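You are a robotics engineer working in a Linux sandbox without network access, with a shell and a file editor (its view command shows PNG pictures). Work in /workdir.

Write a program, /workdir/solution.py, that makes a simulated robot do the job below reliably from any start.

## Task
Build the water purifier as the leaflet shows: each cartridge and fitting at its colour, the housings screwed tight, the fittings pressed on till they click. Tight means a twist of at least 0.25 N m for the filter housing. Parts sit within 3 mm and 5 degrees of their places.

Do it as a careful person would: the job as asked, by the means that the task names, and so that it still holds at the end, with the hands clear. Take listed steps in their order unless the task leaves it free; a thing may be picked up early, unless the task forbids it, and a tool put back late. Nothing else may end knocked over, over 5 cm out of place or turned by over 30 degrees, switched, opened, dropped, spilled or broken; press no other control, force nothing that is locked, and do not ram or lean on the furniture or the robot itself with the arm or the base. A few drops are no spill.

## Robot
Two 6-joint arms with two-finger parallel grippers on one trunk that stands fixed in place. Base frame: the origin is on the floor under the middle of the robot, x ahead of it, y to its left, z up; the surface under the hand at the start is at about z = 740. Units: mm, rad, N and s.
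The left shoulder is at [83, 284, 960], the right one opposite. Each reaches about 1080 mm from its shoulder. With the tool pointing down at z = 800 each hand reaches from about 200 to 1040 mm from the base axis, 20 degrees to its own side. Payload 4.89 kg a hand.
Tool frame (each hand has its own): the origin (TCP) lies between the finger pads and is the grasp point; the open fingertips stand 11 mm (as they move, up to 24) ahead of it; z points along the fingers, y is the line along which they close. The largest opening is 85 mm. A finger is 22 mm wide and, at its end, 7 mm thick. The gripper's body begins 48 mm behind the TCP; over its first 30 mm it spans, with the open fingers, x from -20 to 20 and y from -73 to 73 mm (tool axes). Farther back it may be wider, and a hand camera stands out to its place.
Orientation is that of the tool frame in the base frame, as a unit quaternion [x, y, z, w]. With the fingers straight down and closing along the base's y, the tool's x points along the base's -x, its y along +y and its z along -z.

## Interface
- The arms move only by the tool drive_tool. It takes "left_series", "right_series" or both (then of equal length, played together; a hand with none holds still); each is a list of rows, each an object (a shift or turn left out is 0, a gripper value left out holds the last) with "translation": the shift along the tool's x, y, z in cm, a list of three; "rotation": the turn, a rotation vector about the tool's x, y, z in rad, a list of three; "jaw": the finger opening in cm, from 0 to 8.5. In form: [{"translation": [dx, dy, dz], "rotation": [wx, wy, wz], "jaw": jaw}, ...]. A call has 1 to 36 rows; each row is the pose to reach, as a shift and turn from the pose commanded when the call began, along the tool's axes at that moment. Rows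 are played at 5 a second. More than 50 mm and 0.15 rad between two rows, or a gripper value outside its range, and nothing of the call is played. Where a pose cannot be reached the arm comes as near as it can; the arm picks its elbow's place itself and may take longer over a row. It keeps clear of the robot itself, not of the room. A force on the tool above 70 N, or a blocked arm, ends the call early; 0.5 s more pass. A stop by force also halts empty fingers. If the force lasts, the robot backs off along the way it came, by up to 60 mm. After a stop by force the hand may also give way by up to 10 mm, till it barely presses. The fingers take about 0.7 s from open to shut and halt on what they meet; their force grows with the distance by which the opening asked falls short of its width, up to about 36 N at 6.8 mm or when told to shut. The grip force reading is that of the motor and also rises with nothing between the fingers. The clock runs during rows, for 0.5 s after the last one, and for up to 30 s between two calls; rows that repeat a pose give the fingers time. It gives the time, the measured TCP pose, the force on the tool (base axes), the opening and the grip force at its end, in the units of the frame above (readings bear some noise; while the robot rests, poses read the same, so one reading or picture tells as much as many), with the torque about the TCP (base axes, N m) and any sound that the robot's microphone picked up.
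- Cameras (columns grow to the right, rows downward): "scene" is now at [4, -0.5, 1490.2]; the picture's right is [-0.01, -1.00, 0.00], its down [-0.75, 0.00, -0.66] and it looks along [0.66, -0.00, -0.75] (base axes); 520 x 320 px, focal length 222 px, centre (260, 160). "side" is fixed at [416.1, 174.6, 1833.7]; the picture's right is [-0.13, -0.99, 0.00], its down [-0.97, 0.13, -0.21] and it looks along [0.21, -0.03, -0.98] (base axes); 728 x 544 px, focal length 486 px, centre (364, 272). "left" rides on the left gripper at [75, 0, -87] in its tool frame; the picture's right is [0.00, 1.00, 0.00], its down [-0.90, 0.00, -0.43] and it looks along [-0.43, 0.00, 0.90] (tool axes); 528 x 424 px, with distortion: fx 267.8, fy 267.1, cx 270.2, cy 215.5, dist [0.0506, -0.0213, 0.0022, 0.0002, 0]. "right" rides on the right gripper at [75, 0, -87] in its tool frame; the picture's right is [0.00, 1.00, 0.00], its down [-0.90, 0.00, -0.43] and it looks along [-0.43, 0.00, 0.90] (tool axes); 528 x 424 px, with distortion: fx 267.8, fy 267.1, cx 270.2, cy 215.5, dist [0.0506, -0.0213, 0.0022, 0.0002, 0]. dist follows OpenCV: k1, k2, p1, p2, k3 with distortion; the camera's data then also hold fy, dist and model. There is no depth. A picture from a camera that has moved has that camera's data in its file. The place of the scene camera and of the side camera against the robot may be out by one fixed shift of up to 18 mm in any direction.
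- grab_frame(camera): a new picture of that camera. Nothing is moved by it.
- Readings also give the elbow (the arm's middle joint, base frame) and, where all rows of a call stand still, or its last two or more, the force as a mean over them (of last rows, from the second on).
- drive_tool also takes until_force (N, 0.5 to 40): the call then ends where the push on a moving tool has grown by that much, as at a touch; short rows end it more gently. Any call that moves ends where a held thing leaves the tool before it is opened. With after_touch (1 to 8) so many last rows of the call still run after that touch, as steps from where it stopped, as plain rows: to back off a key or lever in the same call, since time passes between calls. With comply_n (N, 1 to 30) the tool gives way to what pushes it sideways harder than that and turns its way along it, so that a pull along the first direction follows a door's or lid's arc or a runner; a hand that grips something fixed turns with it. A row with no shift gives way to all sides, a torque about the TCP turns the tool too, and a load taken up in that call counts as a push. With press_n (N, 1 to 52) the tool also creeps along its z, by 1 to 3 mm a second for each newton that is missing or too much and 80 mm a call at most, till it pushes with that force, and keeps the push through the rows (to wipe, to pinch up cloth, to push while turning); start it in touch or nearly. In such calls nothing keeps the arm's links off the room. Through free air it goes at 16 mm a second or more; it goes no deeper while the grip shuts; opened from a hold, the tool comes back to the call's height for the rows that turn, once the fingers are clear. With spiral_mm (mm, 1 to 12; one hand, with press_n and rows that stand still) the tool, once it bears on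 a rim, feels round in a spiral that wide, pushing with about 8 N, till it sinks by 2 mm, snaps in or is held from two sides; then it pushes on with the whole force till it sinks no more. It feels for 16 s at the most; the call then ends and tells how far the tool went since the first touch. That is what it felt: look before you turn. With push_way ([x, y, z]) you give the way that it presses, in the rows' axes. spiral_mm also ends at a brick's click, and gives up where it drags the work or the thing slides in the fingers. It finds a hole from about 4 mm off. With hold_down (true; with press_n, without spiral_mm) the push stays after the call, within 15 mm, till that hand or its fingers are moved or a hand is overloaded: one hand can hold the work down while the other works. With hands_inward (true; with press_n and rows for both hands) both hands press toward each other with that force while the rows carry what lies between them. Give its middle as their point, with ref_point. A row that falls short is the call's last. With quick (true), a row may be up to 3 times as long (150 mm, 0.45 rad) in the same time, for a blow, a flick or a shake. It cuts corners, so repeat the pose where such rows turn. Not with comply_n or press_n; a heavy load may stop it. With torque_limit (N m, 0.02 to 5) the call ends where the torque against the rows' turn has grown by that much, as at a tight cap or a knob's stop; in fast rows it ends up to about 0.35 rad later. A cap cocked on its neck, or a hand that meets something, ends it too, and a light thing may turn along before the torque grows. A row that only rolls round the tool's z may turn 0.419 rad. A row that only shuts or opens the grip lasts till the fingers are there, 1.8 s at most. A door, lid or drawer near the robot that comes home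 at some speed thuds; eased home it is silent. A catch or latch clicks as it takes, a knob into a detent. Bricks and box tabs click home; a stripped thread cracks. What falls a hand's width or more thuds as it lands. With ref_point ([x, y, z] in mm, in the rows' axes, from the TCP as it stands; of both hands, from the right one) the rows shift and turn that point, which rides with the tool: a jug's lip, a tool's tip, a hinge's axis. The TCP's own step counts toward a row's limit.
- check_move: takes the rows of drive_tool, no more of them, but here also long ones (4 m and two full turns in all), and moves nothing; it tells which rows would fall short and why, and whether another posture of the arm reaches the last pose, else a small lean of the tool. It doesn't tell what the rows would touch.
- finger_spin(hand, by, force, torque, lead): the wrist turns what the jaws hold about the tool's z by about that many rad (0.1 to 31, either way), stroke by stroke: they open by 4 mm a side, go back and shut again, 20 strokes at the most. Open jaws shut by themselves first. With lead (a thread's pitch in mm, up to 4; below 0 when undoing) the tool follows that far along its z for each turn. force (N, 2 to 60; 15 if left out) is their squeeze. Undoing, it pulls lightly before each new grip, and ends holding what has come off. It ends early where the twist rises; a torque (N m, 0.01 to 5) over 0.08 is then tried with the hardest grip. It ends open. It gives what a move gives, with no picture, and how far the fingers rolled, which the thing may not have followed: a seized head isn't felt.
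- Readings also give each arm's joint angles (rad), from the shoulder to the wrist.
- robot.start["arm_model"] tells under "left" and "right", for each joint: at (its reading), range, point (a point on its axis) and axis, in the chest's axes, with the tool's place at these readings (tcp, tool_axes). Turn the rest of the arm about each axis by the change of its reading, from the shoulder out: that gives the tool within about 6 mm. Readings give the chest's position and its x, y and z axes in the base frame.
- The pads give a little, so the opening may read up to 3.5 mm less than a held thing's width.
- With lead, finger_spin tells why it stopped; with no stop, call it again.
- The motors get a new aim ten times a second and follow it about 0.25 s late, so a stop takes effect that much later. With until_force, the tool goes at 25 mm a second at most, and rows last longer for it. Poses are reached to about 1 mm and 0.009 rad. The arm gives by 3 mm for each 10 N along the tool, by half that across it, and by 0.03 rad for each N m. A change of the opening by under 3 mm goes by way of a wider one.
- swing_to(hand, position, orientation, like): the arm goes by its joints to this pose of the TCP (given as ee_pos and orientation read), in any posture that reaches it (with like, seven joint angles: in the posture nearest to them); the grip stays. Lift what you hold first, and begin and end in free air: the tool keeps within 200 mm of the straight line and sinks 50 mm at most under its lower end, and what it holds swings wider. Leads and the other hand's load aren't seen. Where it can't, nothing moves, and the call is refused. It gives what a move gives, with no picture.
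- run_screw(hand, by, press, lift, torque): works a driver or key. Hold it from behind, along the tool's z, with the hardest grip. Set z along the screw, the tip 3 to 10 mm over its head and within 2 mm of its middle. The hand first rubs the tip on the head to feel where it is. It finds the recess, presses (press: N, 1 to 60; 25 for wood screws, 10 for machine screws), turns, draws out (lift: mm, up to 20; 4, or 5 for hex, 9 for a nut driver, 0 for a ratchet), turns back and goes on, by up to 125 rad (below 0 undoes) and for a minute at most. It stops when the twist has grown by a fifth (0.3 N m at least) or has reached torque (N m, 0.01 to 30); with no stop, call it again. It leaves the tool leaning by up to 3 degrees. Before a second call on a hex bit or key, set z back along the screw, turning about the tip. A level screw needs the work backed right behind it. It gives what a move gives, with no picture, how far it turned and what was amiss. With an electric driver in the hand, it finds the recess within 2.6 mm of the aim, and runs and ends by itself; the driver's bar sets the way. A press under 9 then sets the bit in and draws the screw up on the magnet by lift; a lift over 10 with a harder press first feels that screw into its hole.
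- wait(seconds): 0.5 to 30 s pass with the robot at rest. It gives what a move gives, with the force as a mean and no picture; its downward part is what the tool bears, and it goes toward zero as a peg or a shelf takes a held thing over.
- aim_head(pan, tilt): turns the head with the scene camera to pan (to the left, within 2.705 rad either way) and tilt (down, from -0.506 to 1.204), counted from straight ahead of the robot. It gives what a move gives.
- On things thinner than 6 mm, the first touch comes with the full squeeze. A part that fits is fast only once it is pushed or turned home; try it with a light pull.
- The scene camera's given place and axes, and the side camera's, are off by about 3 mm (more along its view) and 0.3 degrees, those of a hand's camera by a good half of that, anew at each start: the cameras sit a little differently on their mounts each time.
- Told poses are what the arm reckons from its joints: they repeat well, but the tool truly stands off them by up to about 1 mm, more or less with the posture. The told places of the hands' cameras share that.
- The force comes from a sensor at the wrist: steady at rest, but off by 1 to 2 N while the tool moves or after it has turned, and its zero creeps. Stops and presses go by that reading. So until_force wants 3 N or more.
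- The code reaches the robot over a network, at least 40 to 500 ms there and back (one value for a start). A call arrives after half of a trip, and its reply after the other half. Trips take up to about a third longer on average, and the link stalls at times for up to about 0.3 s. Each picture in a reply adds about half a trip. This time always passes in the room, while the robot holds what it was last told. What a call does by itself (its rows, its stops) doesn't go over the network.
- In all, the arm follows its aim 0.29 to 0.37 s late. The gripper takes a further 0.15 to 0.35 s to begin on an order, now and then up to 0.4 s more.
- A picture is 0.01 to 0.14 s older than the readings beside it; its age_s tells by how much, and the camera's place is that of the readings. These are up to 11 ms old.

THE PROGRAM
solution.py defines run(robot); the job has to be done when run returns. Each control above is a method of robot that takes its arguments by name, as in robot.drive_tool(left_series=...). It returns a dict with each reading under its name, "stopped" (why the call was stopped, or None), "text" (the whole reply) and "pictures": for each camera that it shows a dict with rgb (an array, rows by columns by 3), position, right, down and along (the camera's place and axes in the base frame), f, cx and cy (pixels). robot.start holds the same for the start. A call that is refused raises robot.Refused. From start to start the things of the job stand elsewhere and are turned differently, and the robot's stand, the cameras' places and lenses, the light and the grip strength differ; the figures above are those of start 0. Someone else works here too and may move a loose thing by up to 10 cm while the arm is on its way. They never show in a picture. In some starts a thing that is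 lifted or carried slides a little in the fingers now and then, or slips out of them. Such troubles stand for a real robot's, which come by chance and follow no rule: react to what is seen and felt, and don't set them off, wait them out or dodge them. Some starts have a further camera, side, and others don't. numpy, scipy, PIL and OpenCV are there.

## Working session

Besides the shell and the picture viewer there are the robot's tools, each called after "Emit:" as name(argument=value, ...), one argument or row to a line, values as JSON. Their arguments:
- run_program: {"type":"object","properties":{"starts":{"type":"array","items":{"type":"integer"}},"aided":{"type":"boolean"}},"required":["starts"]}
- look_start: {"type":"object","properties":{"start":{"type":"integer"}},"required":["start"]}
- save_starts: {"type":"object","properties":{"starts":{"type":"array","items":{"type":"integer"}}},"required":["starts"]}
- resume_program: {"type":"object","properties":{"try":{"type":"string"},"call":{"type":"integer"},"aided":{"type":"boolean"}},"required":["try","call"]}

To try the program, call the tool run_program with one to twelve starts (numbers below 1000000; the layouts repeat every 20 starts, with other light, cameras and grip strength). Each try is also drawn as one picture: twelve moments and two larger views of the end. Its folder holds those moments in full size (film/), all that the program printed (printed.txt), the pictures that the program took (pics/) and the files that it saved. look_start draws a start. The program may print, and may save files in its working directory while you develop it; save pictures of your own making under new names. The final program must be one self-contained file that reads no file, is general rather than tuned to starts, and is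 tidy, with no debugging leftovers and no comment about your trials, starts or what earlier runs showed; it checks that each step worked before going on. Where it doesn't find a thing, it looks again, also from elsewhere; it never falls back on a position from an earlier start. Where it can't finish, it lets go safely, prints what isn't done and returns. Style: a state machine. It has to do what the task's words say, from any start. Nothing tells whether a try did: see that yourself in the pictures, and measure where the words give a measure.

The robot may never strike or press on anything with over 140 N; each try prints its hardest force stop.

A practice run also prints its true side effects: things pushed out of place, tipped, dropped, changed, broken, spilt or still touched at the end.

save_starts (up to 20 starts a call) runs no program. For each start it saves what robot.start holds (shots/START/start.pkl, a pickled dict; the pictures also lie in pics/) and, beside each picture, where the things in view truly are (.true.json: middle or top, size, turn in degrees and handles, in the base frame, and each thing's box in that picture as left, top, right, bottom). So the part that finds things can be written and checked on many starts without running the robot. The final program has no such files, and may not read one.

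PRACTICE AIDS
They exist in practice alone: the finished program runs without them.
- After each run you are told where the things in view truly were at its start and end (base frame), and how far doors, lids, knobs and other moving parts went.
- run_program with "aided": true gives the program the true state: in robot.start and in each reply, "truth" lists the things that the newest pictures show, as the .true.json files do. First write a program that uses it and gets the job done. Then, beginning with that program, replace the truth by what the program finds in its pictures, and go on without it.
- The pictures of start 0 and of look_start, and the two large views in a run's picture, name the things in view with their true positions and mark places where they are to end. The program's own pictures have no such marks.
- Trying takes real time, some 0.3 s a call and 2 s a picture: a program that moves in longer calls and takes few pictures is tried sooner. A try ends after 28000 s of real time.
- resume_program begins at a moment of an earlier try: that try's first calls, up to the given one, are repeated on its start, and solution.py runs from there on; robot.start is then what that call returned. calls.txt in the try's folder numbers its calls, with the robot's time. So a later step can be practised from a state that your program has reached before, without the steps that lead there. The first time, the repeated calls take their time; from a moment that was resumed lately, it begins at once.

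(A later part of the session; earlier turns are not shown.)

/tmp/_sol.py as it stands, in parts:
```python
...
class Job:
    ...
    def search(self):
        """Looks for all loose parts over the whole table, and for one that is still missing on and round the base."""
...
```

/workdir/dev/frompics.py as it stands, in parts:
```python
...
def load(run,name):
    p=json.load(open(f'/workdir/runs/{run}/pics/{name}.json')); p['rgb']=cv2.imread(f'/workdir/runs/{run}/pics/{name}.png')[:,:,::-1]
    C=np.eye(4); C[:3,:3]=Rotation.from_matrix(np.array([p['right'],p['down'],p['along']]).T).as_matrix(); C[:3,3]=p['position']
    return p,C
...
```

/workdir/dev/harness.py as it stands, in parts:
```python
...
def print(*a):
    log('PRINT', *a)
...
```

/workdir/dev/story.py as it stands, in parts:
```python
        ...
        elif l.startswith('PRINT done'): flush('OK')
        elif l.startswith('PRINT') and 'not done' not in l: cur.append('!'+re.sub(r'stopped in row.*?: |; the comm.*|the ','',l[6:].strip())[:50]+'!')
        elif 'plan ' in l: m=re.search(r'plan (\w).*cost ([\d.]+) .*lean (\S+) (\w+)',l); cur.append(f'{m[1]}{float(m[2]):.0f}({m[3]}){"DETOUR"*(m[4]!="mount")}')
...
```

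View /workdir/pics/g1.png

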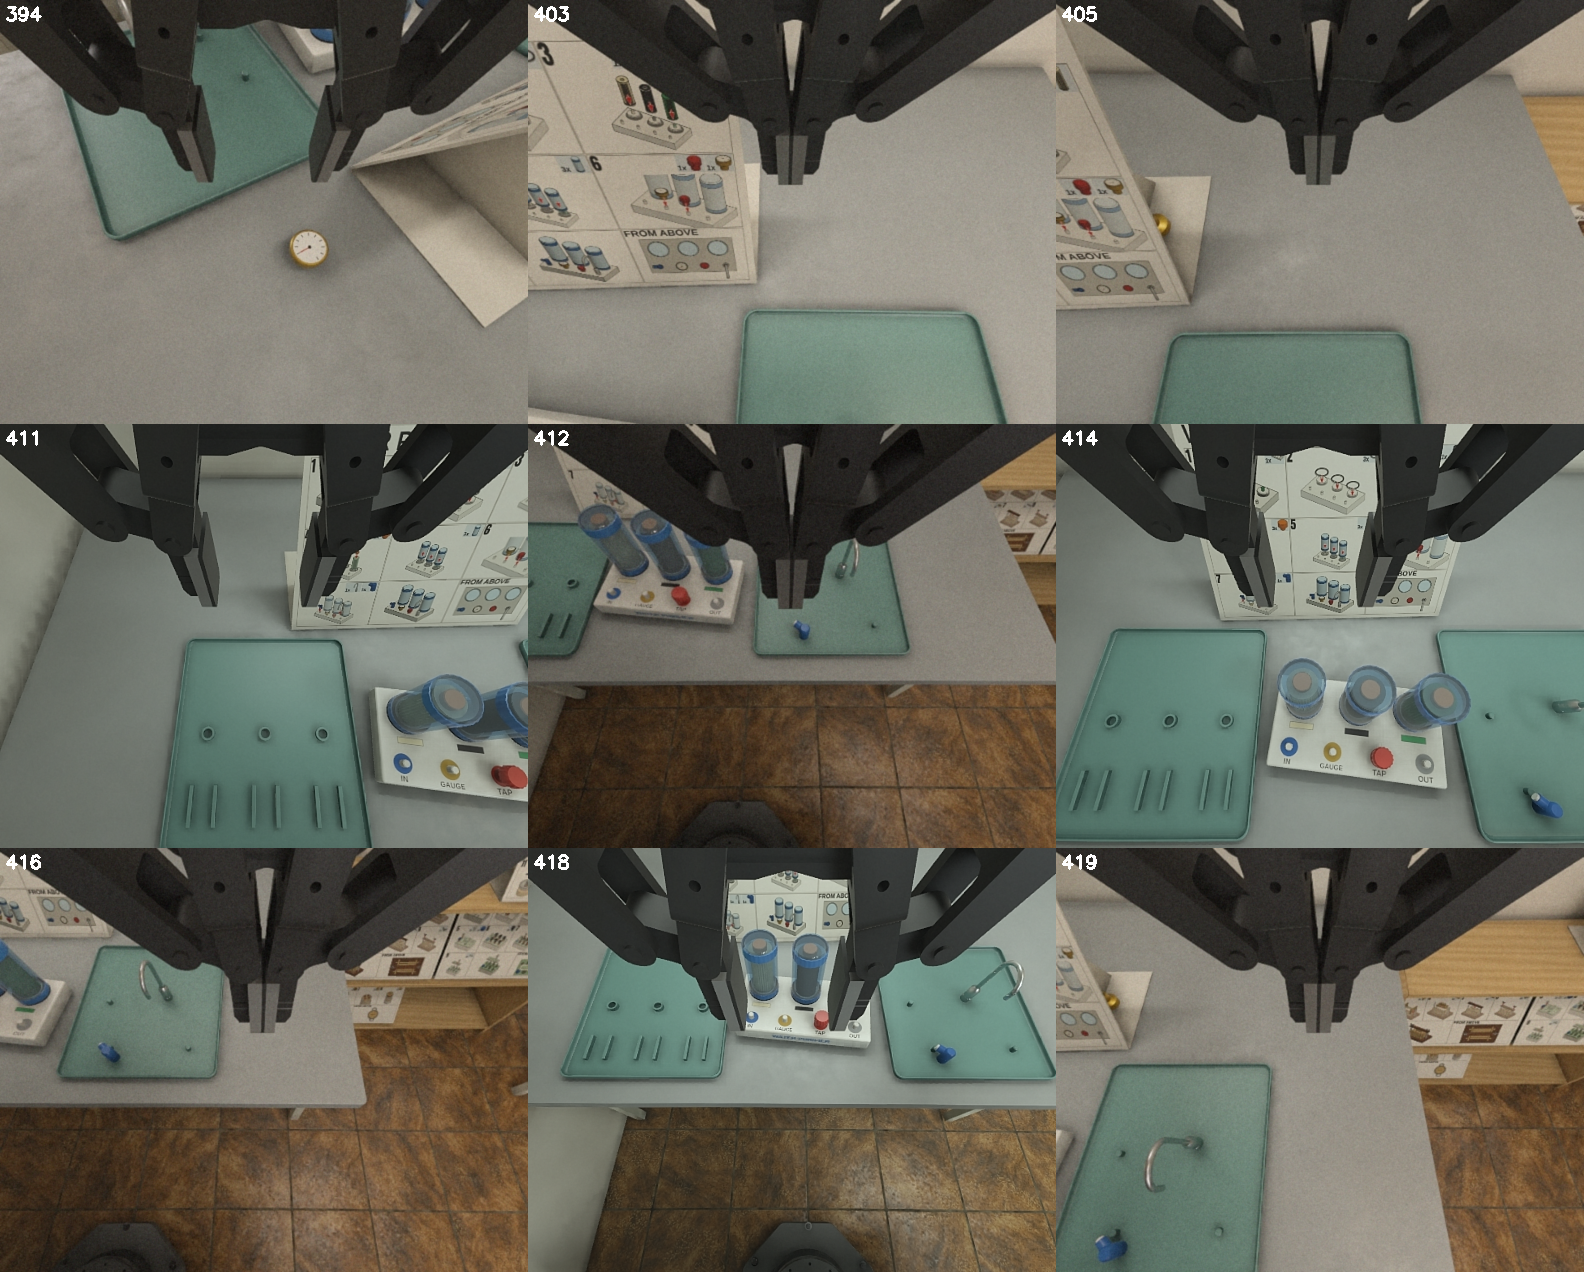

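```bash
cd /workdir && cat src/40_hand.py src/50_plan.py
```

```text
# ------------------------------------------------------------------ moving a hand

HOMES = {"left": (380, 330, 1250), "right": (380, -500, 1250)}
MOST_ROWS = 36
STEP, TWIST, FAST_ROLL = 46.0, 0.14, 0.38


class Trouble(Exception):
    """Something did not go as planned."""


class Hand:
    """One arm with its gripper and its camera."""

    def __init__(self, robot, name):
        self.robot, self.name, self.reply = robot, name, robot.start
        self.arm = Arm(np.add(robot.start["chest position"], robot.start["arm_model"][name]["point"][0]))
        self.home = placed(FINGERS_DOWN, HOMES[name])
        self.mount, self.white, self.picture = CAMERA_MOUNT, None, None
        self.clicked, self.clicks = False, 0

    def note(self, reply):
        """Keeps a reply.  Its sounds tell whether the fitting at hand is clicked on, and how many are in all."""
        self.reply, heard = reply, str(reply.get("heard"))
        change = ("snap" in heard or "click" in heard) - ("pop" in heard)
        if change:
            self.clicked, self.clicks = change > 0, self.clicks + change

    def reading(self, key):
        return np.array(self.reply[f"{self.name}_{key}"])

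    @property
    def tool(self):
        return placed(turn(Rotation.from_quat(self.reading("orientation")).as_rotvec()), self.reading("ee_pos"))

    @property
    def opening(self):
        return float(self.reading("width").clip(0, WIDEST))

    @property
    def roll(self):
        return float(self.arm.roll(self.tool))

    @property
    def torque(self):
        return float(self.reading("wrist_torque")[2])

    @property
    def parked(self):
        return apart(self.tool, self.home) < 10

    def distance_when_parked(self, points):
        """The distance of points from upright posts that hold the parked hand, its shoulder and the trunk."""
        feet = np.array([self.home[:3, 3] + (-30, 0, 90), self.arm.root * (1, 0.83, 0), (-20, 0, 0)])
        offsets = np.minimum(points[..., None, :] - feet, (np.inf, np.inf, 0))
        return (np.sqrt(np.einsum("...i,...i", offsets, offsets)) - (130, 168, 130)).min(-1)

    def outlook(self, tool, opening):
        """A view that only tells what the camera would have in sight from a pose."""
        return View(self.picture, tool, opening, self.mount)

    def look(self):
        self.picture = self.robot.grab_frame(camera=self.name)["pictures"][self.name]
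        view = View(self.picture, self.tool, self.opening, self.mount)
        if self.white is not None:
            view.balance(self.white)
        return view

    def rows(self, tools):
        moves = inverse(self.tool) @ np.array(tools)
        return [{"translation": (move[:3, 3] / 10).tolist(), "rotation": rotvec_of(move).tolist()} for move in moves]

    def play(self, rows, **options):
        """Plays the rows of one call; tells whether it was stopped."""
        self.note(self.robot.drive_tool(**{f"{self.name}_series": rows}, **options))
        return bool(self.reply["stopped"])

    def follow(self, tools, **options):
        """Goes through any number of poses, turning by under half a turn a call; tells whether it was stopped."""
        while tools:
            rows = self.rows(tools[:MOST_ROWS])
            rows = list(itertools.takewhile(lambda row: np.linalg.norm(row["rotation"]) < 2.95, rows))
            if self.play(rows, **options):
                return True
            tools = tools[len(rows):] if apart(self.tool, tools[len(rows) - 1]) < 10 else []
        return False

    def travel(self, corners, step=STEP):
        """Goes from corner to corner through free air, pausing for a row at each."""
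        for way in (corners, corners[-1:]):
            lines = [self.arm.line(start, end, step, TWIST) + [end] for start, end in zip([self.tool, *way], way)]
            if self.follow(sum(lines, [])):
                raise Trouble(self.reply["stopped"])
            if apart(self.tool, way[-1]) < 4 and turned_apart(self.tool, way[-1]) < 0.05:
                return
        raise Trouble("the arm fell short of its aim")

    def feel(self, start, end, force):
        """Goes slowly from the start to the end, or till it touches; tells whether it touched."""
        tools = self.arm.line(start, end, max(2.5, apart(start, end) / 30), TWIST)
        touched = self.follow(self.arm.line(self.tool, start, 4, TWIST / 2) + tools, until_force=force)
        if "blocked" in self.reply["stopped"] if touched else apart(self.tool, end) > 10:
            raise Trouble("the arm fell short of its aim")
        return touched

    def spiral(self):
        """Feels round for the way straight down."""
        self.play([{"translation": [0, 0, 0]}] * 6, press_n=10, spiral_mm=4, push_way=(-self.tool[2, :3]).tolist())

    def pause(self):
        self.note(self.robot.wait(seconds=1))

    def grip(self, opening):
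        if abs(opening - self.opening) > 2:
            self.play([{"jaw": float(np.clip(opening, 0, WIDEST)) / 10}])

    def twist(self, hold, angle, step=FAST_ROLL, lead=0.0, **options):
        """Turns the tool round the axis of a part, along a thread of the given lead; tells whether it was stopped."""
        axis = -hold.pose[2, :3]
        step = min(step, FAST_ROLL if axis[2] > 0.999 else TWIST)
        rows = [{"translation": (hold.turning(a, lead)[:3, 3] / 10).tolist(), "rotation": (a * axis).tolist()}
                for a in np.linspace(0, angle, int(abs(angle) / step) + 2)[1:MOST_ROWS + 1]]
        return abs(angle) > 0.02 and self.play(rows, **options)


def travel_together(hands, goals):
    """Brings both hands straight to poses with the fingers down."""
    lines = [hand.arm.line(hand.tool, goal, STEP, TWIST) for hand, goal in zip(hands, goals)]
    count = max(map(len, lines)) + 1
    series = {f"{hand.name}_series": hand.rows(line + line[-1:] * (count - len(line)))
              for hand, line in zip(hands, lines)}
    reply = hands[0].robot.drive_tool(**series)
    for hand in hands:
        hand.note(reply)


# ------------------------------------------------------------------ planning

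ROOMY = 12.0
TIGHT = 2.0
LIFT = 35.0


@dataclass(eq=False)
class Hold:
    """A way to hold a part: the tool's pose in the part's frame, and how far it backs off to be clear.
    Holds of one family differ only in their heading.  A makeshift hold serves only to move a part aside."""
    width: float
    pose: np.ndarray
    cost: float
    family: int
    blind: bool = False
    makeshift: bool = False
    back: float = 0.0

    @property
    def opening(self):
        return self.width + (6 if self.makeshift else 12)

    def backed(self, tool, share=1.0):
        return tool @ shift(0, 0, -share * self.back)

    def turning(self, angle, lead=0.0):
        """The tool's move, in its own frame, that screws the part down by an angle."""
        return inverse(self.pose) @ shift(0, 0, -lead * angle / (2 * np.pi)) @ turn(-angle * Z) @ self.pose


def clear_holds(body, holds, gap):
    """Those of the holds in which the hand clears the part itself."""
    for hold in holds:
        hold.back = tip_ahead(hold.width) - apply(inverse(hold.pose), body.points)[:, 2].min() + 22
        way = np.array([hold.backed(hold.pose, share) for share in np.linspace(0, 1, 8)])
        balls = carried(way, hand_balls(hold.opening))
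        if (body.distance(balls[..., :3]) - balls[..., 3]).min() > gap:
            yield hold


@functools.lru_cache(None)
def proper_holds(kind):
    holds, tilts = [], {way * tilt for way in (-1, 1) for tilt in (0, 10, 20, 30, 45, 60, 90, 120, 135, 150, 180)}
    for family, (grip, tilt) in enumerate(itertools.product(kind.grips, sorted(tilts))):
        leaning = turn(deg(tilt) * Y) @ FINGERS_DOWN @ shift(0, 0, grip.beyond - tip_ahead(grip.width))
        holds += [Hold(grip.width, shift(grip.point) @ turn(deg(angle) * Z) @ leaning, grip.cost, family, grip.blind)
                  for angle in grip.headings]
    return list(clear_holds(kind.body, holds, 4))


def makeshift_holds(thing):
    """Pinches from above with the fingertips, across any of a part's solids and at any heading."""
    body, across, holds = thing.kind.body, np.arange(-40, 41), []
    between = np.array([[(x, y, z) for y in across] for x in (-11, -5, 0, 5, 11) for z in (0, -6, -14)])
    cores = np.vstack([solid.core for solid in body.solids])
    for point, angle, tilt in itertools.product(cores, range(0, 360, 15), (-25, 0, 25)):
        pose = placed(inverse(thing.pose) @ turn(deg(angle) * Z) @ turn(deg(tilt) * Y) @ FINGERS_DOWN, point)
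        air = across[body.distance(apply(pose, between)).min(0) > 0]
        low, high = air[air < 0].max(initial=-WIDEST), air[air > 0].min(initial=WIDEST)
        width = float(high - low - 1)
        if width < 70:
            pose = pose @ shift(0, (low + high) / 2, 1 - tip_ahead(width))
            cost = width / 5 + np.linalg.norm(point - body.middle) / 20
            holds.append(Hold(width, pose, cost, len(holds), makeshift=True))
    return list(clear_holds(body, holds, 1.5))


@dataclass
class Options:
    """What it costs each hand, by each of the holds, to take or leave a thing somewhere."""
    holds: list
    costs: np.ndarray


@dataclass
class Plan:
    """A hand takes a thing by a hold and brings it to a goal, which is its seat or a free spot."""
    cost: float
    hand: "Hand"
    thing: Thing
    hold: Hold
    goal: np.ndarray
    mounts: bool = True

    @property
    def grasp(self):
        return self.thing.pose @ self.hold.pose


def cheapest(plans):
    return min((plan for plan in plans if plan and np.isfinite(plan.cost)), key=lambda plan: plan.cost, default=None)


class Planner:
    """Chooses holds, spots and ways that keep a hand clear of the scene and of the other hand.
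    It shuns the tool poses at which something went wrong, the more so for the hand to which it happened."""

    def __init__(self, scene, hands):
        self.scene, self.hands = scene, hands
        self.shunned = []

    def room(self, hand, tools, of_hand, skip, enough):
        """How far the hand stays from everything at each pose, counted up to `enough`."""
        balls = hand.arm.balls(tools, of_hand)
        points, radii = balls[..., :3], balls[..., 3]
        low, high = points.reshape(-1, 3).min(0), points.reshape(-1, 3).max(0)
        gaps = np.minimum(radii + enough, self.scene.from_wall(points))
        for thing in self.scene.besides(skip):
            if np.linalg.norm(thing.middle - thing.middle.clip(low, high)) < thing.kind.body.extent + 60 + enough:
                level = points[..., 2] - radii - enough < thing.top
                gaps[level] = thing.distance(points[level], gaps[level])
        for other in self.hands:
            if other is not hand:
                gaps = np.minimum(gaps, other.distance_when_parked(points))
        grounded = points[..., 2] - 1.15 * radii - self.scene.level < TRAY_FLOOR
        grounded[grounded] = (points[..., 2] - 1.15 * radii)[grounded] < self.scene.floor(points[grounded])
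        return np.where(grounded, 0, gaps - radii).min(-1)

    def lift(self, thing, pose):
        """How far a thing moves straight up from a pose; a housing on the base has to clear its cartridge."""
        return HOUSING.body.height if thing.kind is HOUSING and self.scene.on_deck(pose[:3, 3]) else LIFT

    def options(self, thing, pose, holds):
        """The options to take or leave the thing at a pose."""
        tools, rise = pose @ np.array([hold.pose for hold in holds]), self.lift(thing, pose)
        lean = np.degrees(np.arccos(np.clip(-tools[:, 2, 2], -1, 1)))
        moves = [-share * np.array([[hold.back] for hold in holds]) * tools[:, :3, 2] for share in (0, 0.3, 0.6, 1)]
        sweeps = np.repeat(tools[:, None], 6, 1)
        sweeps[..., :3, 3] += np.stack(np.broadcast_arrays(*moves, rise / 2 * Z, rise * Z), 1)
        costs = np.array([hand.arm.strain(sweeps).max(1) for hand in self.hands])
        costs += lean / 12 + 2 * ramp(lean, 45, 62) + [hold.cost for hold in holds]
        for hand, other in self.shunned:
            near = np.linalg.norm(tools[:, :3, 3] - other[:3, 3], axis=1) < 25
            costs += 3 * near * ramp((tools[:, :3, :3] * other[:3, :3]).sum((1, 2)), 2.5, 3)
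            costs[self.hands.index(hand)] += 2 * near
        costs[:, (lean > 62) | (abs(tools[:, 2, 1]) > 0.25)] = np.inf
        openings = np.array([hold.opening for hold in holds])
        for (k, hand), opening in itertools.product(enumerate(self.hands), set(openings)):
            fair = np.isfinite(costs[k]) & (openings == opening)
            if fair.any():
                room = self.room(hand, sweeps[fair], hand_balls(opening), thing, ROOMY).min(1)
                least = 0.1 if holds[0].makeshift else TIGHT
                costs[k, fair] += np.where(room > least, 4 * ramp(room, ROOMY, least) ** 2, np.inf)
        return Options(holds, costs)

    def pairing(self, thing, taking, goal, leaving, mounts=True):
        """The best plan by the options to take the thing and to leave it at the goal."""
        holds = taking.holds
        poses, families = np.array([hold.pose for hold in holds]), np.array([hold.family for hold in holds])
        any_heading = thing.kind.round and not (mounts and thing.kind.keyed)
        first, second = np.nonzero(families[:, None] == families if any_heading else np.eye(len(holds)))
        plans = []
        for k, hand in enumerate(self.hands):
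            now, then, last = (hand.arm.roll(tools) for tools in (hand.tool, thing.pose @ poses, goal @ poses))
            costs = taking.costs[k, first] + leaving.costs[k, second] + 0.3 * hand.parked
            costs += 0.15 * (abs(then[first] - now) + abs(last[second] - then[first]))
            hold, seated = holds[first[costs.argmin()]], holds[second[costs.argmin()]]
            plans.append(Plan(costs.min(), hand, thing, hold, goal @ seated.pose @ inverse(hold.pose), mounts))
        return cheapest(plans)

    def free_spots(self, thing, near, count):
        """Places on the bare table with room round them, the handiest first."""
        points = np.mgrid[400:900:12, -500:500:12, self.scene.level:self.scene.level + 1].reshape(3, -1).T
        room = np.minimum(self.scene.margin(points) - 15, 90) * ~self.scene.on_tray(points, 0)
        for other in self.scene.besides(thing):
            room = other.distance(points + 10 * Z, room)
        costs = np.linalg.norm(points - near, axis=1) - 4 * room
        costs[room < thing.kind.body.half[:2].max() + 12] = np.inf
        spots = []
        while len(spots) < count and np.isfinite(costs.min()):
            spots.append(points[costs.argmin()])
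            costs[np.linalg.norm(points - spots[-1], axis=1) < 90] = np.inf
        return spots

    def stopovers(self, thing, taking, spots, rest):
        """Plans that leave the thing at one of the spots, resting in the given way.  A spout stands only on its peg."""
        pegged = thing.kind is SPOUT and rest[2, 2] > 0.95
        spots = [self.scene.spout_peg] if pegged else spots
        angles = range(0, 360, 45 if has_heading(thing.kind, rest) else 360)
        for spot, angle in itertools.product(spots, angles) if np.isfinite(taking.costs.min()) else ():
            goal = shift(spot) @ turn(deg(angle) * Z) @ rest
            points = apply(goal, thing.kind.body.points)
            if pegged or min(other.distance(points, 10).min() for other in self.scene.besides(thing)) > 8:
                plan = self.pairing(thing, taking, goal, self.options(thing, goal, taking.holds), mounts=False)
                if plan:
                    yield replace(plan, cost=plan.cost + 4)

    def mounting(self, things, seat):
        """The best next move that brings one of the things to the seat, or nearer to it.  A part may first
        have to be stood up, before that laid on its side, or turned where it lies."""
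        kind, holds = things[0].kind, proper_holds(things[0].kind)
        leaving = self.options(things[0], seat, holds)
        takings = {thing: self.options(thing, thing.pose, holds) for thing in things}
        standing, *tipped = kind.resting()

        def direct(thing, taking):
            heading_unsure = kind.keyed and not thing.upright
            return None if heading_unsure else self.pairing(thing, taking, seat, leaving)

        def stood_up(thing, taking):
            spot = np.append(thing.middle[:2], self.scene.level)
            return cheapest([direct(thing, taking), *self.stopovers(thing, taking, [spot], standing)])

        def detours(thing, taking, rest, sequel):
            spots, pose = self.free_spots(thing, (thing.middle + seat[:3, 3]) / 2, 5), thing.pose
            for plan in self.stopovers(thing, taking, spots, rest):
                thing.pose = plan.goal
                onward = sequel(thing, self.options(thing, plan.goal, holds))
                thing.pose = pose
                yield onward and replace(plan, cost=plan.cost + onward.cost)

        def by_standing(thing):
            return detours(thing, takings[thing], standing, direct)

        def by_laying(thing):
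            level = [rest for rest in tipped if abs(rest[2, 2]) < 0.1]
            return (plan for rest in level for plan in detours(thing, takings[thing], rest, stood_up))

        def by_turning(thing):
            return detours(thing, self.options(thing, thing.pose, makeshift_holds(thing)), thing.rest, stood_up)

        best = cheapest(direct(thing, takings[thing]) for thing in things)
        for dear, way in ((9, by_standing), (22, by_laying), (np.inf, by_turning)):
            if not best or best.cost > dear:
                best = cheapest([best, *(plan for thing in things for plan in way(thing))])
        return best or self.clearing(things)

    def removal(self, thing):
        """A plan that takes a part to a free spot: standing if it can, else as it lies."""
        def by(holds, rest):
            return cheapest(self.stopovers(thing, self.options(thing, thing.pose, holds), spots, rest))

        spots = self.free_spots(thing, thing.middle, 3)
        return by(proper_holds(thing.kind), next(thing.kind.resting())) or by(makeshift_holds(thing), thing.rest)

    def clearing(self, things):
        """A plan that takes one of the things out of a cramped place, or else a loose part that is in the way."""
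        def gap(other):
            return min(other.distance(thing.middle[None], 100)[0] * (other is not thing) for thing in things)

        loose = [other for kind in KIT for other in self.scene.loose(kind) if gap(other) < 90]
        return next(filter(None, map(self.removal, sorted(loose, key=gap))), None)

    def still_clear(self, plan):
        tools = np.array([shift(0, 0, 1) @ plan.grasp])
        return self.room(plan.hand, tools, hand_balls(plan.hold.opening), plan.thing, ROOMY)[0] > 0

    def viewpoint(self, plan):
        """A clear pose above the grasp, and beside it if there is room, that shows the part from a second angle."""
        hand, opening, before = plan.hand, plan.hold.opening, plan.hold.backed(plan.grasp)
        rise = max(self.scene.level + 180 - before[2, 3], 40)
        raised = (shift(0, 0, rise) @ before, before @ shift(0, 0, -rise), before)
        tools = np.array([hand.arm.within_reach(tool @ shift(0, side, 0)) for tool in raised for side in (45, -45, 0)])
        seen = np.array([self.scene.in_sight(plan.thing, hand.outlook(tool, opening)) for tool in tools])
        return tools[(self.room(hand, tools, hand_balls(opening), None, 25) + 20 * seen.clip(0, 0.8)).round().argmax()]

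    def spin(self, hand, tool, hold, thing):
        """The longest range of the last joint through which the hand can turn round the thing."""
        rolls = np.linspace(-2.9, 2.9, 59)
        tools = np.array([tool @ hold.turning(angle) for angle in hand.arm.roll(tool) - rolls])
        room = self.room(hand, tools, hand_balls(hold.opening), thing, ROOMY)
        clear = np.isfinite(hand.arm.strain(tools) + hand.arm.strain(hold.backed(tools))) & (room > TIGHT)
        runs = [[roll for roll, _ in run] for free, run in itertools.groupby(zip(rolls, clear), lambda e: e[1]) if free]
        longest = max(runs, key=len, default=[0])
        return longest[0], longest[-1]

    def screwing(self, thing, seat):
        """A plan that takes a seated housing at the start of the longest stroke; a far one with a leaning hand."""
        steep = {hold.family: hold for hold in proper_holds(thing.kind) if hold.pose[2, 2] < -0.9}
        plans = []
        for hand, hold in itertools.product(self.hands, steep.values()):
            low, high = self.spin(hand, seat @ hold.pose, hold, thing)
            start = seat @ hold.pose @ hold.turning(hand.arm.roll(seat @ hold.pose) - high)
            cost = hand.arm.strain(hold.backed(start)) + 0.5 * hand.parked + 100 * (1 + hold.pose[2, 2]) + low - high
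            plans.append(Plan(cost if high - low > 0.6 else np.inf, hand, thing, hold, start @ inverse(hold.pose)))
        return cheapest(plans)

    def route(self, hand, goal, of_hand, skip, slope=0.0):
        """The corners of the shortest clear way to the goal: straight, or up, across and down again.
        Where it cannot rise or sink on the spot, it does so over a share of the way, the slope."""
        start, best, least = hand.tool, None, np.inf
        inward = slope * (goal - start)[:2, 3]
        for level in np.arange(min(start[2, 3], goal[2, 3]), 1280, 30):
            raised = [hand.arm.within_reach(shift(way * inward, level - end[2, 3]) @ end)
                      for end, way in ((start, 1), (goal, -1)) if level > end[2, 3] + 5]
            corners = [start, *raised, goal]
            tools = np.array(sum((hand.arm.line(a, b, 10, 0.07) for a, b in zip(corners, corners[1:])), [start]))
            if len(tools) > least:
                break
            room = self.room(hand, tools, of_hand, skip, 25)
            passable = room[-1] > -2 and room.min() > min(TIGHT, room[0] - 1, room[-1] - 1)
            cost = len(tools) + (((25 - room) / 5) ** 2).sum() + 30 * np.isinf(hand.arm.strain(tools[2:-1])).sum()
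            if passable and cost < least:
                best, least = corners[1:], cost
        return best if best or slope > 0.3 else self.route(hand, goal, of_hand, skip, slope + 0.2)
```

```bash
cd /workdir && cat src/35_find.py; grep -n "LEAFLET" -A6 src/15_parts.py | head -60
```

```text
# ------------------------------------------------------------------ finding things

WORK_AREA = ((260, -1000), (1150, 800))
GOOD = 0.8


class Search:
    """Lays views over each other, level by level, on a grid over a stretch of the table."""

    def __init__(self, views, low, high, cell, known=()):
        self.views, self.low, self.cell = views, np.array(low, float), cell
        self.size = tuple(np.ceil((np.array(high) - low) / cell).astype(int))
        self.points = np.dstack([*(self.low[:, None, None] + cell * np.indices(self.size)), np.zeros(self.size)])
        self.open = [view.free.astype(np.float32) for view in views]
        self.colours, self.levels = {}, {}
        for thing in known:
            self.leave_out(thing)

    def leave_out(self, thing):
        for view, unexplained in zip(self.views, self.open):
            unexplained[grown(view.cover(thing.pieces()), 2) > 0] = 0
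        self.levels.clear()

    def level(self, colour, z):
        """For each cell at height z, how much the views agree that it has the colour."""
        z = 3 * round(z / 3)
        if colour not in self.colours:
            self.colours[colour] = [colour(view).astype(np.float32) for view in self.views]
        if (colour, z) not in self.levels:
            cells = np.array([[0, self.cell, self.low[0]], [self.cell, 0, self.low[1]], [0, 0, z], [0, 0, 1]])
            sums = sum(cv2.warpPerspective(cv2.merge([likeness * unexplained, unexplained]), view.matrix @ cells,
                                           self.size[::-1], flags=cv2.INTER_LINEAR | cv2.WARP_INVERSE_MAP)
                       for view, likeness, unexplained in zip(self.views, self.colours[colour], self.open))
            self.levels[colour, z] = sums[..., 0] / (sums[..., 1] + 0.3)
        return self.levels[colour, z]

    def scores(self, kind, pose):
        """How well the kind's spots suit the views when the pose is shifted to each cell."""
        total = np.zeros(self.size, np.float32)
        for colour, points, weight in kind.seen_at(pose).spots:
            for point in apply(pose, points):
                steps = np.round(point[:2] / self.cell).astype(int)
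                here, there = ([slice(max(0, k), max(0, n + min(0, k))) for k, n in zip(way * steps, self.size)]
                               for way in (-1, 1))
                total[tuple(here)] += np.float32(weight / len(points)) * self.level(colour, point[2])[tuple(there)]
        return total

    def guesses(self, kind, rest, count, allowed=True):
        """The best allowed cells and headings for a thing that rests in this way, with their scores."""
        spread = max(np.linalg.norm(apply(rest, points)[:, :2], axis=1).max() for _, points, _ in kind.spots)
        step = min(30, 100 * self.cell / spread) if has_heading(kind, rest) else 360
        poses = [turn(deg(angle) * Z) @ rest for angle in np.arange(-kind.sweep, kind.sweep, step)]
        best, which = np.full(self.size, -1, np.float32), np.zeros(self.size, int)
        for k, pose in enumerate(poses):
            scores = self.scores(kind, pose)
            which[scores > best] = k
            best = np.maximum(best, scores)
        best *= allowed
        for _ in range(count):
            cell = np.unravel_index(best.argmax(), self.size)
            yield best[cell], shift(self.points[cell]) @ poses[which[cell]]
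            cv2.circle(best, (int(cell[1]), int(cell[0])), int(max(spread, 20) / self.cell), -1, -1)


@dataclass
class Reading:
    """A pose that a part may have: how well its outline fits there, and its merit against other readings."""
    merit: float
    quality: float
    pose: np.ndarray


def has_heading(kind, pose):
    return not kind.round or bool(abs(pose[2, 2]) < 0.95)


def variants(kind, pose):
    """A guessed pose, and the turns of it that colour alone cannot tell from it."""
    step = 360
    if has_heading(kind, pose):
        step = 90 if kind.small else 180 if kind is HOUSING else 360
    middle = apply(pose, kind.body.middle)
    return [shift(middle) @ turn(deg(angle) * Z) @ shift(-middle) @ pose for angle in range(0, 360, step)]


def postures(kind, pose):
    """All the ways in which a part might rest where it seems to have this pose."""
    middle, floor = apply(pose, kind.body.middle), apply(pose, kind.body.points)[:, 2].min()
    return [shift(middle[:2], floor) @ turn(deg(angle) * Z) @ rest
            for rest in kind.resting() for angle in range(0, 360, 60 if has_heading(kind, rest) else 360)]


def nearest_views(kind, pose, views):
    views = [view for view in views if view.shows(apply(pose, kind.body.points[::7])).mean() > 0.4]
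    return sorted(views, key=lambda view: np.linalg.norm(view.eye - pose[:3, 3]))[:4]


def measure(kind, pose, views, others):
    """Fits a part that rests on level ground to the nearest views that show it."""
    views, body = nearest_views(kind, pose, views), kind.seen_at(pose).body
    return fit(body, pose, views, level_ways(kind, pose), (5, 3, 2), others) if views else (pose, 0.0)


def measure_aslant(kind, pose, views, others):
    """Fits a part that may lean on something, which takes two views."""
    views, body = nearest_views(kind, pose, views), kind.seen_at(pose).body
    return fit(body, pose, views, all_ways(kind, pose), (9, 9, 6, 4, 2.5, 2), others) if views[1:] else (pose, 0.0)


def level_ways(kind, pose):
    return freedom([X, Y], [Z] * has_heading(kind, pose))


def all_ways(kind, pose):
    return freedom([X, Y, Z], pose[:3, :3].T[:2 if kind.round else 3])


def refit(body, pose, views, likely, unlikely, others=()):
    """Fits a body close to where it is expected.  A wider fit counts only where it is clearly better."""
    best = fit(body, pose, views, likely, (4, 2.5, 2), others)
    for ways, margin in ((likely, 0.05), (unlikely, 0.15)):
        if len(ways) and best[1] < 1 - margin:
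            wider = fit(body, best[0], views, ways, (9, 6, 4, 2.5, 2), others)
            best = wider if wider[1] > best[1] + margin else best
    return best


def with_heading(kind, pose, views):
    """A standing gauge's heading shows only in its red needle, which rests at -135 degrees.
    Where glare hides the needle, the heading stays as it was."""
    if kind is not GAUGE or pose[2, 2] < 0.95:
        return pose
    redness, dial = np.zeros(360), [hoops(radius, kind.body.height, count=360) for radius in range(3, 10)]
    for view in (view for view in views if view.shows(apply(pose, dial)).all()):
        centred = fit(kind.body, pose, [view], freedom([X, Y]), (3, 2))[0]
        redness += view.sample(view.rgb, view.project(apply(centred, dial))).mean(0) @ (1, -0.7, -0.3)
    redness = np.mean([np.roll(redness, k) for k in range(-6, 7)], axis=0)
    plain = redness.max() > np.roll(redness, -redness.argmax())[40:-40].max() + 0.04
    return pose @ turn(deg(redness.argmax() + 135) * Z) if plain else pose


class Assembly:
    """The base and all that is mounted on it, to be fitted as one body."""
    middle = BASE.body.middle

    def __init__(self, pose, things):
        self.things = [Thing(thing.kind, inverse(pose) @ thing.pose) for thing in things]

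    def edges(self, eye):
        seen = []
        for thing in self.things:
            rows = moved_edges(thing.pose, thing.kind.body.edges(apply(inverse(thing.pose), eye)))
            seen.append(rows[~hidden_by([other for other in self.things[1:] if other is not thing], rows[:, :3], eye)])
        return np.vstack(seen)


def sits_at(kind, pose, seat, slack=1):
    """A housing may stand farther aside, since the fingers will centre it on its thread."""
    offsets, lean = ((8, 8, 5.5), deg(8)) if kind is HOUSING else (3, deg(5))
    return max(np.linalg.norm((pose - seat)[:3, 3] / offsets), angle_between(pose[:3, 2], seat[:3, 2]) / lean) < slack


def shows_through(bung, view):
    """Tells whether the top of a seated bung shows through the housing over it."""
    return fit(BUNG_TOP, bung.pose, [view], freedom([X, Y]), (4, 2.5, 2))[1] > 0.45


class Scene:
    """What stands where on the table."""

    def __init__(self):
        self.level = 740.0
        self.table = None
        self.things = []

    def all(self, kind):
        return [thing for thing in self.things if thing.kind is kind]

    def loose(self, kind):
        return [thing for thing in self.all(kind) if not thing.mounted]

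    def besides(self, *things):
        return [thing for thing in self.things if thing not in things]

    @property
    def masking(self):
        """The things on which no part is looked for."""
        return [thing for thing in self.things if thing.kind not in (TRAY, *RACKS)]

    def margin(self, points):
        """How far points are inside the stretch of the table on which things stand."""
        local = apply(inverse(self.table), points)
        return np.minimum(local[..., 0], TABLE_HALF_WIDTH - 30 - abs(local[..., 1]))

    def from_wall(self, points):
        """A wall may stand just beyond the table's left end."""
        return TABLE_HALF_WIDTH + 30 - apply(inverse(self.table), points)[..., 1]

    def on_tray(self, points, inside):
        return np.any([(abs(apply(inverse(tray.pose), points)[..., :2]) < TRAY_HALF - inside).all(-1)
                       for tray in self.all(TRAY)], axis=0)

    def on_deck(self, points):
        return (abs(apply(inverse(self.base.pose), points)[..., :2]) < BASE.body.half[:2]).all(-1)

    def floor(self, points):
        return self.level + np.maximum(TRAY_FLOOR * self.on_tray(points, 3), DECK * self.on_deck(points))

    def settled(self, kind, pose):
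        """The pose, lowered or raised till the part rests on the table, on a tray or on the base."""
        floor = self.floor(apply(pose, kind.body.middle))
        return shift(0, 0, floor - apply(pose, kind.body.points)[:, 2].min()) @ pose

    def furniture(self, kind, search, others):
        """The pose of a large thing, or None."""
        fits = [fit(kind.body, pose, search.views, level_ways(kind, pose), (8, 4, 2), others)
                for score, pose in search.guesses(kind, shift(0, 0, self.level), 2) if score > 0.3]
        pose, quality = max(fits, key=lambda entry: entry[1], default=(None, 0))
        return pose if quality > 0.3 else None

    def furnish(self, views):
        """Finds the table, the base, the leaflet and the trays; tells whether all were found."""
        search, self.things = Search(views, *WORK_AREA, 5), []
        self.table = self.furniture(TABLE, search, ())
        for kind in (BASE, LEAFLET, TRAY, TRAY):
            pose = self.furniture(kind, search, self.things)
            if pose is not None:
                self.things.append(Thing(kind, pose))
                search.leave_out(self.things[-1])
        trays = sorted(self.all(TRAY), key=lambda tray: tray.middle[1])
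        self.things += [Thing(rack, tray.pose) for rack, tray in zip(RACKS, trays)]
        return self.table is not None and len(self.things) == 6

    def stock(self, views):
        """Finds all loose parts on the table and the trays afresh."""
        self.things = [thing for thing in self.things if thing.kind not in KIT or self.on_deck(thing.middle)]
        search = Search(views, *WORK_AREA, 3, self.masking)
        for kind, count in KIT.items():
            for _ in range(count - len(self.all(kind))):
                if self.enlist(kind, views, self.table_readings(kind, search, kind.least + 0.1)):
                    search.leave_out(self.things[-1])

    def guesses(self, kind, search, rests, allowed, raised=0.0):
        """Scores and poses by colour alone, of a part that rests on what is under it, or so far over the table."""
        lift, count = shift(0, 0, self.level + max(raised, 2)), 8 if kind is SPOUT else 2 if raised else 3
        return [(score, pose if raised else self.settled(kind, pose))
                for rest in rests for score, pose in search.guesses(kind, lift @ rest, count, allowed)]

    def readings(self, kind, views, guesses, good):
        """Fits a part from the better guesses.  Where no fit on level ground is good, it may lean on something."""
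        enough, found = 0.6 * max([0.5] + [score for score, _ in guesses]), []
        starts = [(score, start) for score, pose in guesses if score >= enough for start in variants(kind, pose)]
        for score, start in starts:
            pose, quality = measure(kind, start, views, self.things)
            found.append(Reading(quality + 0.5 * score, quality, pose))
        ranked = sorted(zip(found, starts), key=lambda entry: -entry[0].merit)
        for _, (score, start) in ranked[:8] if all(reading.quality < good for reading in found) else ():
            pose, quality = measure_aslant(kind, shift(0, 0, 6) @ start, views, self.things)
            found.append(Reading(quality - 0.12 + 0.5 * score, quality - 0.12, pose))
        return found

    def table_readings(self, kind, search, good):
        """Readings on the table and the trays, where most parts stand.
        Only on a tray can a spout stand, or a ring lie on rails."""
        standing, *tipped = kind.resting()
        on_table, on_tray = self.margin(search.points) > 0, self.on_tray(search.points, 25)
        guesses = self.guesses(kind, search, [standing], on_tray if kind is SPOUT else on_table)
        if kind is RING:
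            guesses += self.guesses(kind, search, [standing], on_tray, RAIL_TOP)
        found = self.readings(kind, search.views, guesses, good)
        if kind.small or all(reading.quality < good for reading in found):
            lying = self.readings(kind, search.views, self.guesses(kind, search, tipped, on_table), good)
            found += [replace(reading, merit=reading.merit - 0.1 * kind.small) for reading in lying]
        return found

    def deck_readings(self, kind, views):
        """Readings on the base, on a boss or on a cartridge.  A spout finds no rest there."""
        around = self.base.middle[:2]
        known = [thing for thing in self.things if thing.kind in KIT and not (kind.small and thing.kind in CARTRIDGES)]
        search = Search(views, around - 150, around + 150, 3, known)
        heights = () if kind is SPOUT else (DECK, BOSS_TOP, BOSS_TOP + CARTRIDGES[0].body.height)
        guesses = [self.guesses(kind, search, kind.resting(), self.on_deck(search.points), z) for z in heights]
        return self.readings(kind, views, sum(guesses, []), GOOD)

    def seat_readings(self, kind, views, seat):
        """Readings at a part's seat, upright or leaning."""
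        return self.readings(kind, views, [(0.6, seat @ turn(lean)) for lean in (0 * Z, *deg(8) * circle(6))], GOOD)

    def enlist(self, kind, views, readings):
        """Adds a part by the best of the readings that are good enough; tells whether there was one.
        Any thin streak looks somewhat like a spout, which therefore needs merit too."""
        fair = [r for r in readings if r.quality > kind.least and (kind is not SPOUT or r.merit > 0.75)]
        if fair:
            best = max(fair, key=lambda reading: reading.merit)
            self.things.append(Thing(kind, with_heading(kind, best.pose, views)))
        return bool(fair)

    def seek(self, kind, views, around, reach, seat=None):
        """Looks for a part round a point, on the base, and at a seat if one is given; tells whether it was found."""
        search = Search(views, around[:2] - reach, around[:2] + reach, 3, self.masking)
        found = self.table_readings(kind, search, GOOD)
        if all(reading.quality < GOOD for reading in found) and self.on_deck(search.points).any():
            found += self.deck_readings(kind, views) + ([] if seat is None else self.seat_readings(kind, views, seat))
        return self.enlist(kind, views, found)

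    def confirm(self, thing, views):
        """Measures a loose part anew; tells whether it is still there in the last view that should show it."""
        kind, pose, others = thing.kind, thing.pose, self.besides(thing)
        views = [view for view in views if self.in_sight(thing, view) > 0.3] or views
        if kind.small:
            pose, quality = measure(kind, pose, views, others)
            rivals = [measure(kind, other, views, others) for other in postures(kind, pose) if 0.2 < quality < 0.8]
            pose = max([(pose, quality + 0.1), *rivals], key=lambda entry: entry[1])[0]
        body, unlikely = kind.seen_at(pose).body, all_ways(kind, pose) if len(views) > 1 else ()
        pose, quality = refit(body, pose, views, level_ways(kind, pose), unlikely, others)
        there = min(quality, fit(body, pose, views[-1:], level_ways(kind, pose), (2,), others)[1]) > kind.least
        if there:
            thing.pose = with_heading(kind, max(pose, self.settled(kind, pose), key=lambda p: p[2, 3]), views)
        return there

    def in_sight(self, thing, view):
        """The share of the thing that nothing else hides in the view."""
        points = apply(thing.pose, thing.kind.body.points[::5])
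        return (view.shows(points) & ~hidden_by(self.besides(thing), points, view.eye)).mean()

    def review(self, view, target):
        """Follows up the loose parts near the target that the view shows plainly."""
        for thing in self.besides(target):
            near = thing.kind in KIT and not thing.mounted and apart(thing.pose, target.pose) < 220
            plain = near and self.in_sight(thing, view) > 0.85
            if plain and measure(thing.kind, thing.pose, [view], self.besides(thing))[1] < 0.25:
                self.things.remove(thing)
                if not self.seek(thing.kind, [view], thing.middle, 130):
                    self.things.append(thing)

    @property
    def base(self):
        return self.all(BASE)[0]

    @property
    def spout_peg(self):
        return apply(self.all(RACKS[0])[0].pose, (*SPOUT_PEG, TRAY_FLOOR))

    @property
    def built(self):
        return [self.base] + [thing for thing in self.things if thing.mounted]

    def move_base(self, pose):
        move = pose @ inverse(self.base.pose)
        for thing in self.built:
            thing.pose = move @ thing.pose

    def confirm_base(self, views):
        """Measures the base anew, with all that is mounted on it; tells whether it is still there."""
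        pose, built = self.base.pose, self.built
        pose, quality = refit(Assembly(pose, built), pose, views, level_ways(BASE, pose), (), self.besides(*built))
        if quality > PRESENT:
            self.move_base(pose)
        return quality > PRESENT

    def seek_base(self, views):
        around = self.base.middle[:2]
        pose = self.furniture(BASE, Search(views, around - 320, around + 320, 5), ())
        if pose is not None:
            self.move_base(pose)
        return pose is not None

    def confirm_seat(self, thing, seat, views):
        """Tells whether the views show the part at the seat, and if so takes its measured pose.
        A bung that lies askew in its hole looks much like a seated one, so it has to fit well."""
        kind = thing.kind
        pose, quality = refit(kind.body, seat, views, level_ways(kind, seat), all_ways(kind, seat), self.besides(thing))
        sits = quality > kind.least + 0.22 * (kind is BUNG) and sits_at(kind, pose, seat)
        if sits:
            thing.pose = pose
        return sits
205:TABLE, BASE, LEAFLET, TRAY, RACKS = table_kind(), base_kind(), leaflet_kind(), tray_kind(), rack_kinds()
206-RING, BUNG, HOUSING = ring_kind(), bung_kind(), housing_kind()
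207-BUNG_TOP = Body([Turned([(11.5, 19.9), (11.5, 20.4)], ORANGE)])
208-CARTRIDGES = (cartridge_kind("sediment", CREAM, cream), cartridge_kind("carbon", DARK, black),
209-              cartridge_kind("membrane", GREEN, green))
210-ELBOW, GAUGE, KNOB, SPOUT = FITTINGS = elbow_kind(), gauge_kind(), knob_kind(), spout_kind()
211-KIT = {HOUSING: 3, **dict.fromkeys(CARTRIDGES, 1), KNOB: 1, BUNG: 3, GAUGE: 1, ELBOW: 1, RING: 3, SPOUT: 1}
```

```bash
cd /workdir && for n in 394_right 396_right 403_right 405_right; do python -c "
import json;p=json.load(open('runs/051_start340/pics/$n.json'));print('$n',p['position'],p['along'],p['right'])"; done; sed -n 345,358p runs/051_start340/calls.txt; grep -n "def leaflet_kind" -A16 src/15_parts.py; grep -n "def gauge_kind" -A16 src/15_parts.py; grep -H "left the tool" runs/0{3,4,5}*/printed.txt runs/0{3,4,5}*/log.txt 2>/dev/null | grep -E "PRINT|printed" | sed 's/; the comm.*//; s/the held thing left the tool//' | cut -c1-120
```

```text
394_right [986.4, -305.7, 1006.1] [-0.3822, 0.1951, -0.9032] [-0.4569, -0.8896, 0.0012]
396_right [1008.9, -264.5, 901.1] [-0.391, 0.1863, -0.9013] [-0.4379, -0.8991, 0.0041]
403_right [811.3, -171.9, 1106.1] [0.4328, 0.0035, -0.9014] [-0.0045, 1.0, 0.0017]
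405_right [839.1, -289.3, 1107.5] [0.4258, -0.0018, -0.9049] [0.0032, 1.0, -0.0004]
345 840.5 s drive_tool
346 842.9 s drive_tool
347 843.3 s grab_frame
348 845.6 s drive_tool
349 845.9 s grab_frame
350 850.9 s drive_tool
351 853.1 s drive_tool
352 855.0 s drive_tool
353 857.5 s drive_tool
354 859.3 s wait
355 864.4 s drive_tool
356 864.7 s grab_frame
357 866.9 s drive_tool
358 867.3 s grab_frame
103:def leaflet_kind():
104-    solids = [Block((-2, -212, 0), (8, 212, 306), CARD), Block((0, -212, 0), (190, 212, 8))]
105-    outline = oblong_mark(CARD @ shift(0, 0, 155.5) @ turn(-np.pi / 2 * Y), 148.5, 210, ANY, 8)
106-    icons = ((orange, [(77, 180)]), (red, [(-166, 180), (-148, 44), (-147, 138)]), (blue, [(76, 95), (-93, 44)]),
107-             (pale_blue, [(-100, 72), (-134, 72), (-168, 72)]))
108-    spots = [(colour, apply(CARD, [(0, *place) for place in places]), 0.25) for colour, places in icons]
109-    return Kind("leaflet", Body(solids, [outline]), spots, round=False, sweep=45)
110-
111-
112-def tray_kind():
113-    (a, b), solids = TRAY_HALF, []
114-    for side in (np.eye(4), turn(np.pi * Z)):
115-        solids += [Block((a - 5, -b, 0), (a, b, TRAY_RIM), side), Block((-a, b - 5, 0), (a, b, TRAY_RIM), side)]
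116-    inner, outer = (oblong_mark(shift(0, 0, TRAY_RIM), a + d, b + d, ANY, 55).rows[:, :3] for d in (-8, 10))
117-    outline = oblong_mark(shift(0, 0, TRAY_RIM - 1), a, b, TEAL, 8)
118-    return Kind("tray", Body(solids, [outline]), [(teal, inner, 1), (teal, outer, -1)], round=False, sweep=90)
119-
168:def gauge_kind():
169-    body = Body([Turned([(8.7, 0), (8.7, 16.8)], YELLOW), Turned([(17.15, 16.8), (17.15, 29.7)], YELLOW)],
170-                [disc_mark(29.7 * Z, 15.05, (-0.3, 0, 1)), disc_mark(0 * Z, 5.5, DARK, -Z)])
171-    spots = [(gold, np.vstack([hoops(15.5, 18, 27, count=8), hoops(6, 2, count=4)]), 1),
172-             (bright, hoops(9, 30), 0.4), (gold, hoops(30, 27), -0.6), (bright, hoops(26, 30), -0.4)]
173-    grips = (Grip((0, 0, 19.5), 34, 4),)
174-    return Kind("pressure gauge", body, spots, tilted(0, 64, 90, 180), grips, least=0.45, keyed=True)
175-
176-
177-def elbow_kind():
178-    nozzle = shift(0, 0, 23.9) @ turn(-np.pi / 2 * Y)
179-    body = Body([Turned([(9.25, 0), (9.25, 30.3), (6.75, 32.8)], BLUE),
180-                 Turned([(6.83, 0), (6.83, 20.1)], BLUE, nozzle), Turned([(5.5, 20.1), (5.5, 23.2)], None, nozzle)])
181-    spots = [(blue, np.vstack([hoops(6, 3, 28, count=4), apply(nozzle, hoops(3, 17, count=4))]), 1)]
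182-    grips = (Grip((-7, 0, 19), 32.4, 4, (90, 270)), Grip((0, 0, 19), 18.5, 4, (0, 180)),
183-             *(Grip((-7, side, 19), 32.4, 4, (81, 99, 261, 279), 2) for side in (-3.5, 3.5)))
184-    rests = (*tilted(0, 50, 180), (90, 81), (90, -81))
runs/037_start215/printed.txt:carry: stopped in row 7 (left hand): 
runs/045_start300/printed.txt:carry: stopped in row 8 (left hand): 
runs/045_start305/printed.txt:carry: stopped in row 1 (left hand): 
runs/045_start306/printed.txt:carry: stopped in row 1 (right hand): 
runs/045_start309/printed.txt:lift: stopped in row 4 (right hand): 
runs/045_start309/printed.txt:carry: stopped in row 7 (left hand): 
runs/049_start319/printed.txt:lift: stopped in row 4 (left hand): 
runs/051_start340/printed.txt:lift: stopped in row 4 (left hand): 
runs/051_start340/printed.txt:carry: stopped in row 8 (right hand): 
runs/051_start346/printed.txt:carry: stopped in row 1 (right hand): 
runs/038_start212/log.txt:PRINT carry: stopped in row 6 (right hand): 
runs/038_start212/log.txt:PRINT lift: stopped in row 4 (right hand): 
runs/038_start212/log.txt:PRINT carry: stopped in row 2 (right hand): 
runs/044_start224/log.txt:PRINT carry: stopped in row 7 (right hand): 
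runs/044_start229/log.txt:PRINT carry: stopped in row 10 (right hand): 
runs/044_start229/log.txt:PRINT carry: stopped in row 3 (right hand): 
runs/044_start232/log.txt:PRINT lift: stopped in row 4 (right hand): 
runs/044_start242/log.txt:PRINT carry: stopped in row 2 (right hand): 
```

Emit:
save_starts(
  starts=[340],
)

```text
shots/340: start.pkl, pics/000_scene.true.json, pics/000_right.true.json, pics/000_left.true.json, pics/000_side.true.json
```

```bash
cd /workdir && cat > dev/drops.py <<'EOF'
import re,glob,numpy as np
for f in sorted(glob.glob('/workdir/runs/0[34]*/log.txt')):
    L=open(f).read().split('\n'); name=''
    for i,l in enumerate(L):
        m=re.match(r'([A-Z_]+) \[(.*?)\] call',l)
        if m: name=m[2]; st=m[1]
        if 'STOP' in l and ('INJECTED' in l or 'left the tool' in l) and st in('CARRY','LIFT'):
            P=lambda s:np.array([float(v) for v in re.search(r' p\[(.*?)\]',s)[1].split()])
            p=P(l); prev=next(P(x) for x in L[i-1::-1] if ' p[' in x)
            nxt=next((x for x in L[i:] if 'plan ' in x and name in x),None)
            q=np.array([float(v) for v in re.search(r' at \[(.*?)\]',nxt)[1].split()]) if nxt else None
            print(f.split('/')[-2],'inj' if 'INJ' in l else 'NAT',st,f'{name:20s} h{p[2]-740:.0f} gone{np.linalg.norm((p-prev)[:2]):.0f}', 'rolled %.0f'%np.linalg.norm((q-p)[:2]) if q is not None else 'LOST', '' if q is None else 'along %.0f'%((q-p)[:2]@(p-prev)[:2]/(1e-6+np.linalg.norm((p-prev)[:2]))))
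EOF
python dev/drops.py | sort -k4,5 | cut -c1-110
```

```text
038_start212 NAT CARRY carbon cartridge     h238 gone193 rolled 53 along 6
038_start212 NAT LIFT carbon cartridge     h63 gone0 rolled 30 along -20
044_start224 NAT CARRY carbon cartridge     h225 gone209 rolled 120 along -120
044_start232 NAT LIFT filter housing       h146 gone0 rolled 2 along -0
044_start242 NAT CARRY filter housing       h153 gone2 rolled 4 along 1
044_start229 NAT CARRY membrane cartridge   h240 gone153 rolled 90 along 15
044_start229 NAT CARRY membrane cartridge   h80 gone1 rolled 34 along -15
038_start212 NAT CARRY pressure gauge       h80 gone4 rolled 62 along -62
048_start252 inj CARRY spout                h195 gone37 rolled 45 along -38
048_start251 inj CARRY spout                h210 gone0 rolled 68 along -4
048_start246 inj CARRY spout                h244 gone136 rolled 90 along -71
048_start248 inj CARRY spout                h247 gone51 rolled 113 along -102
048_start245 inj CARRY spout                h268 gone203 rolled 120 along -120
048_start247 inj CARRY spout                h299 gone146 rolled 73 along -57
048_start250 inj CARRY spout                h299 gone54 rolled 52 along 5
048_start249 inj CARRY spout                h300 gone126 rolled 28 along 1
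```

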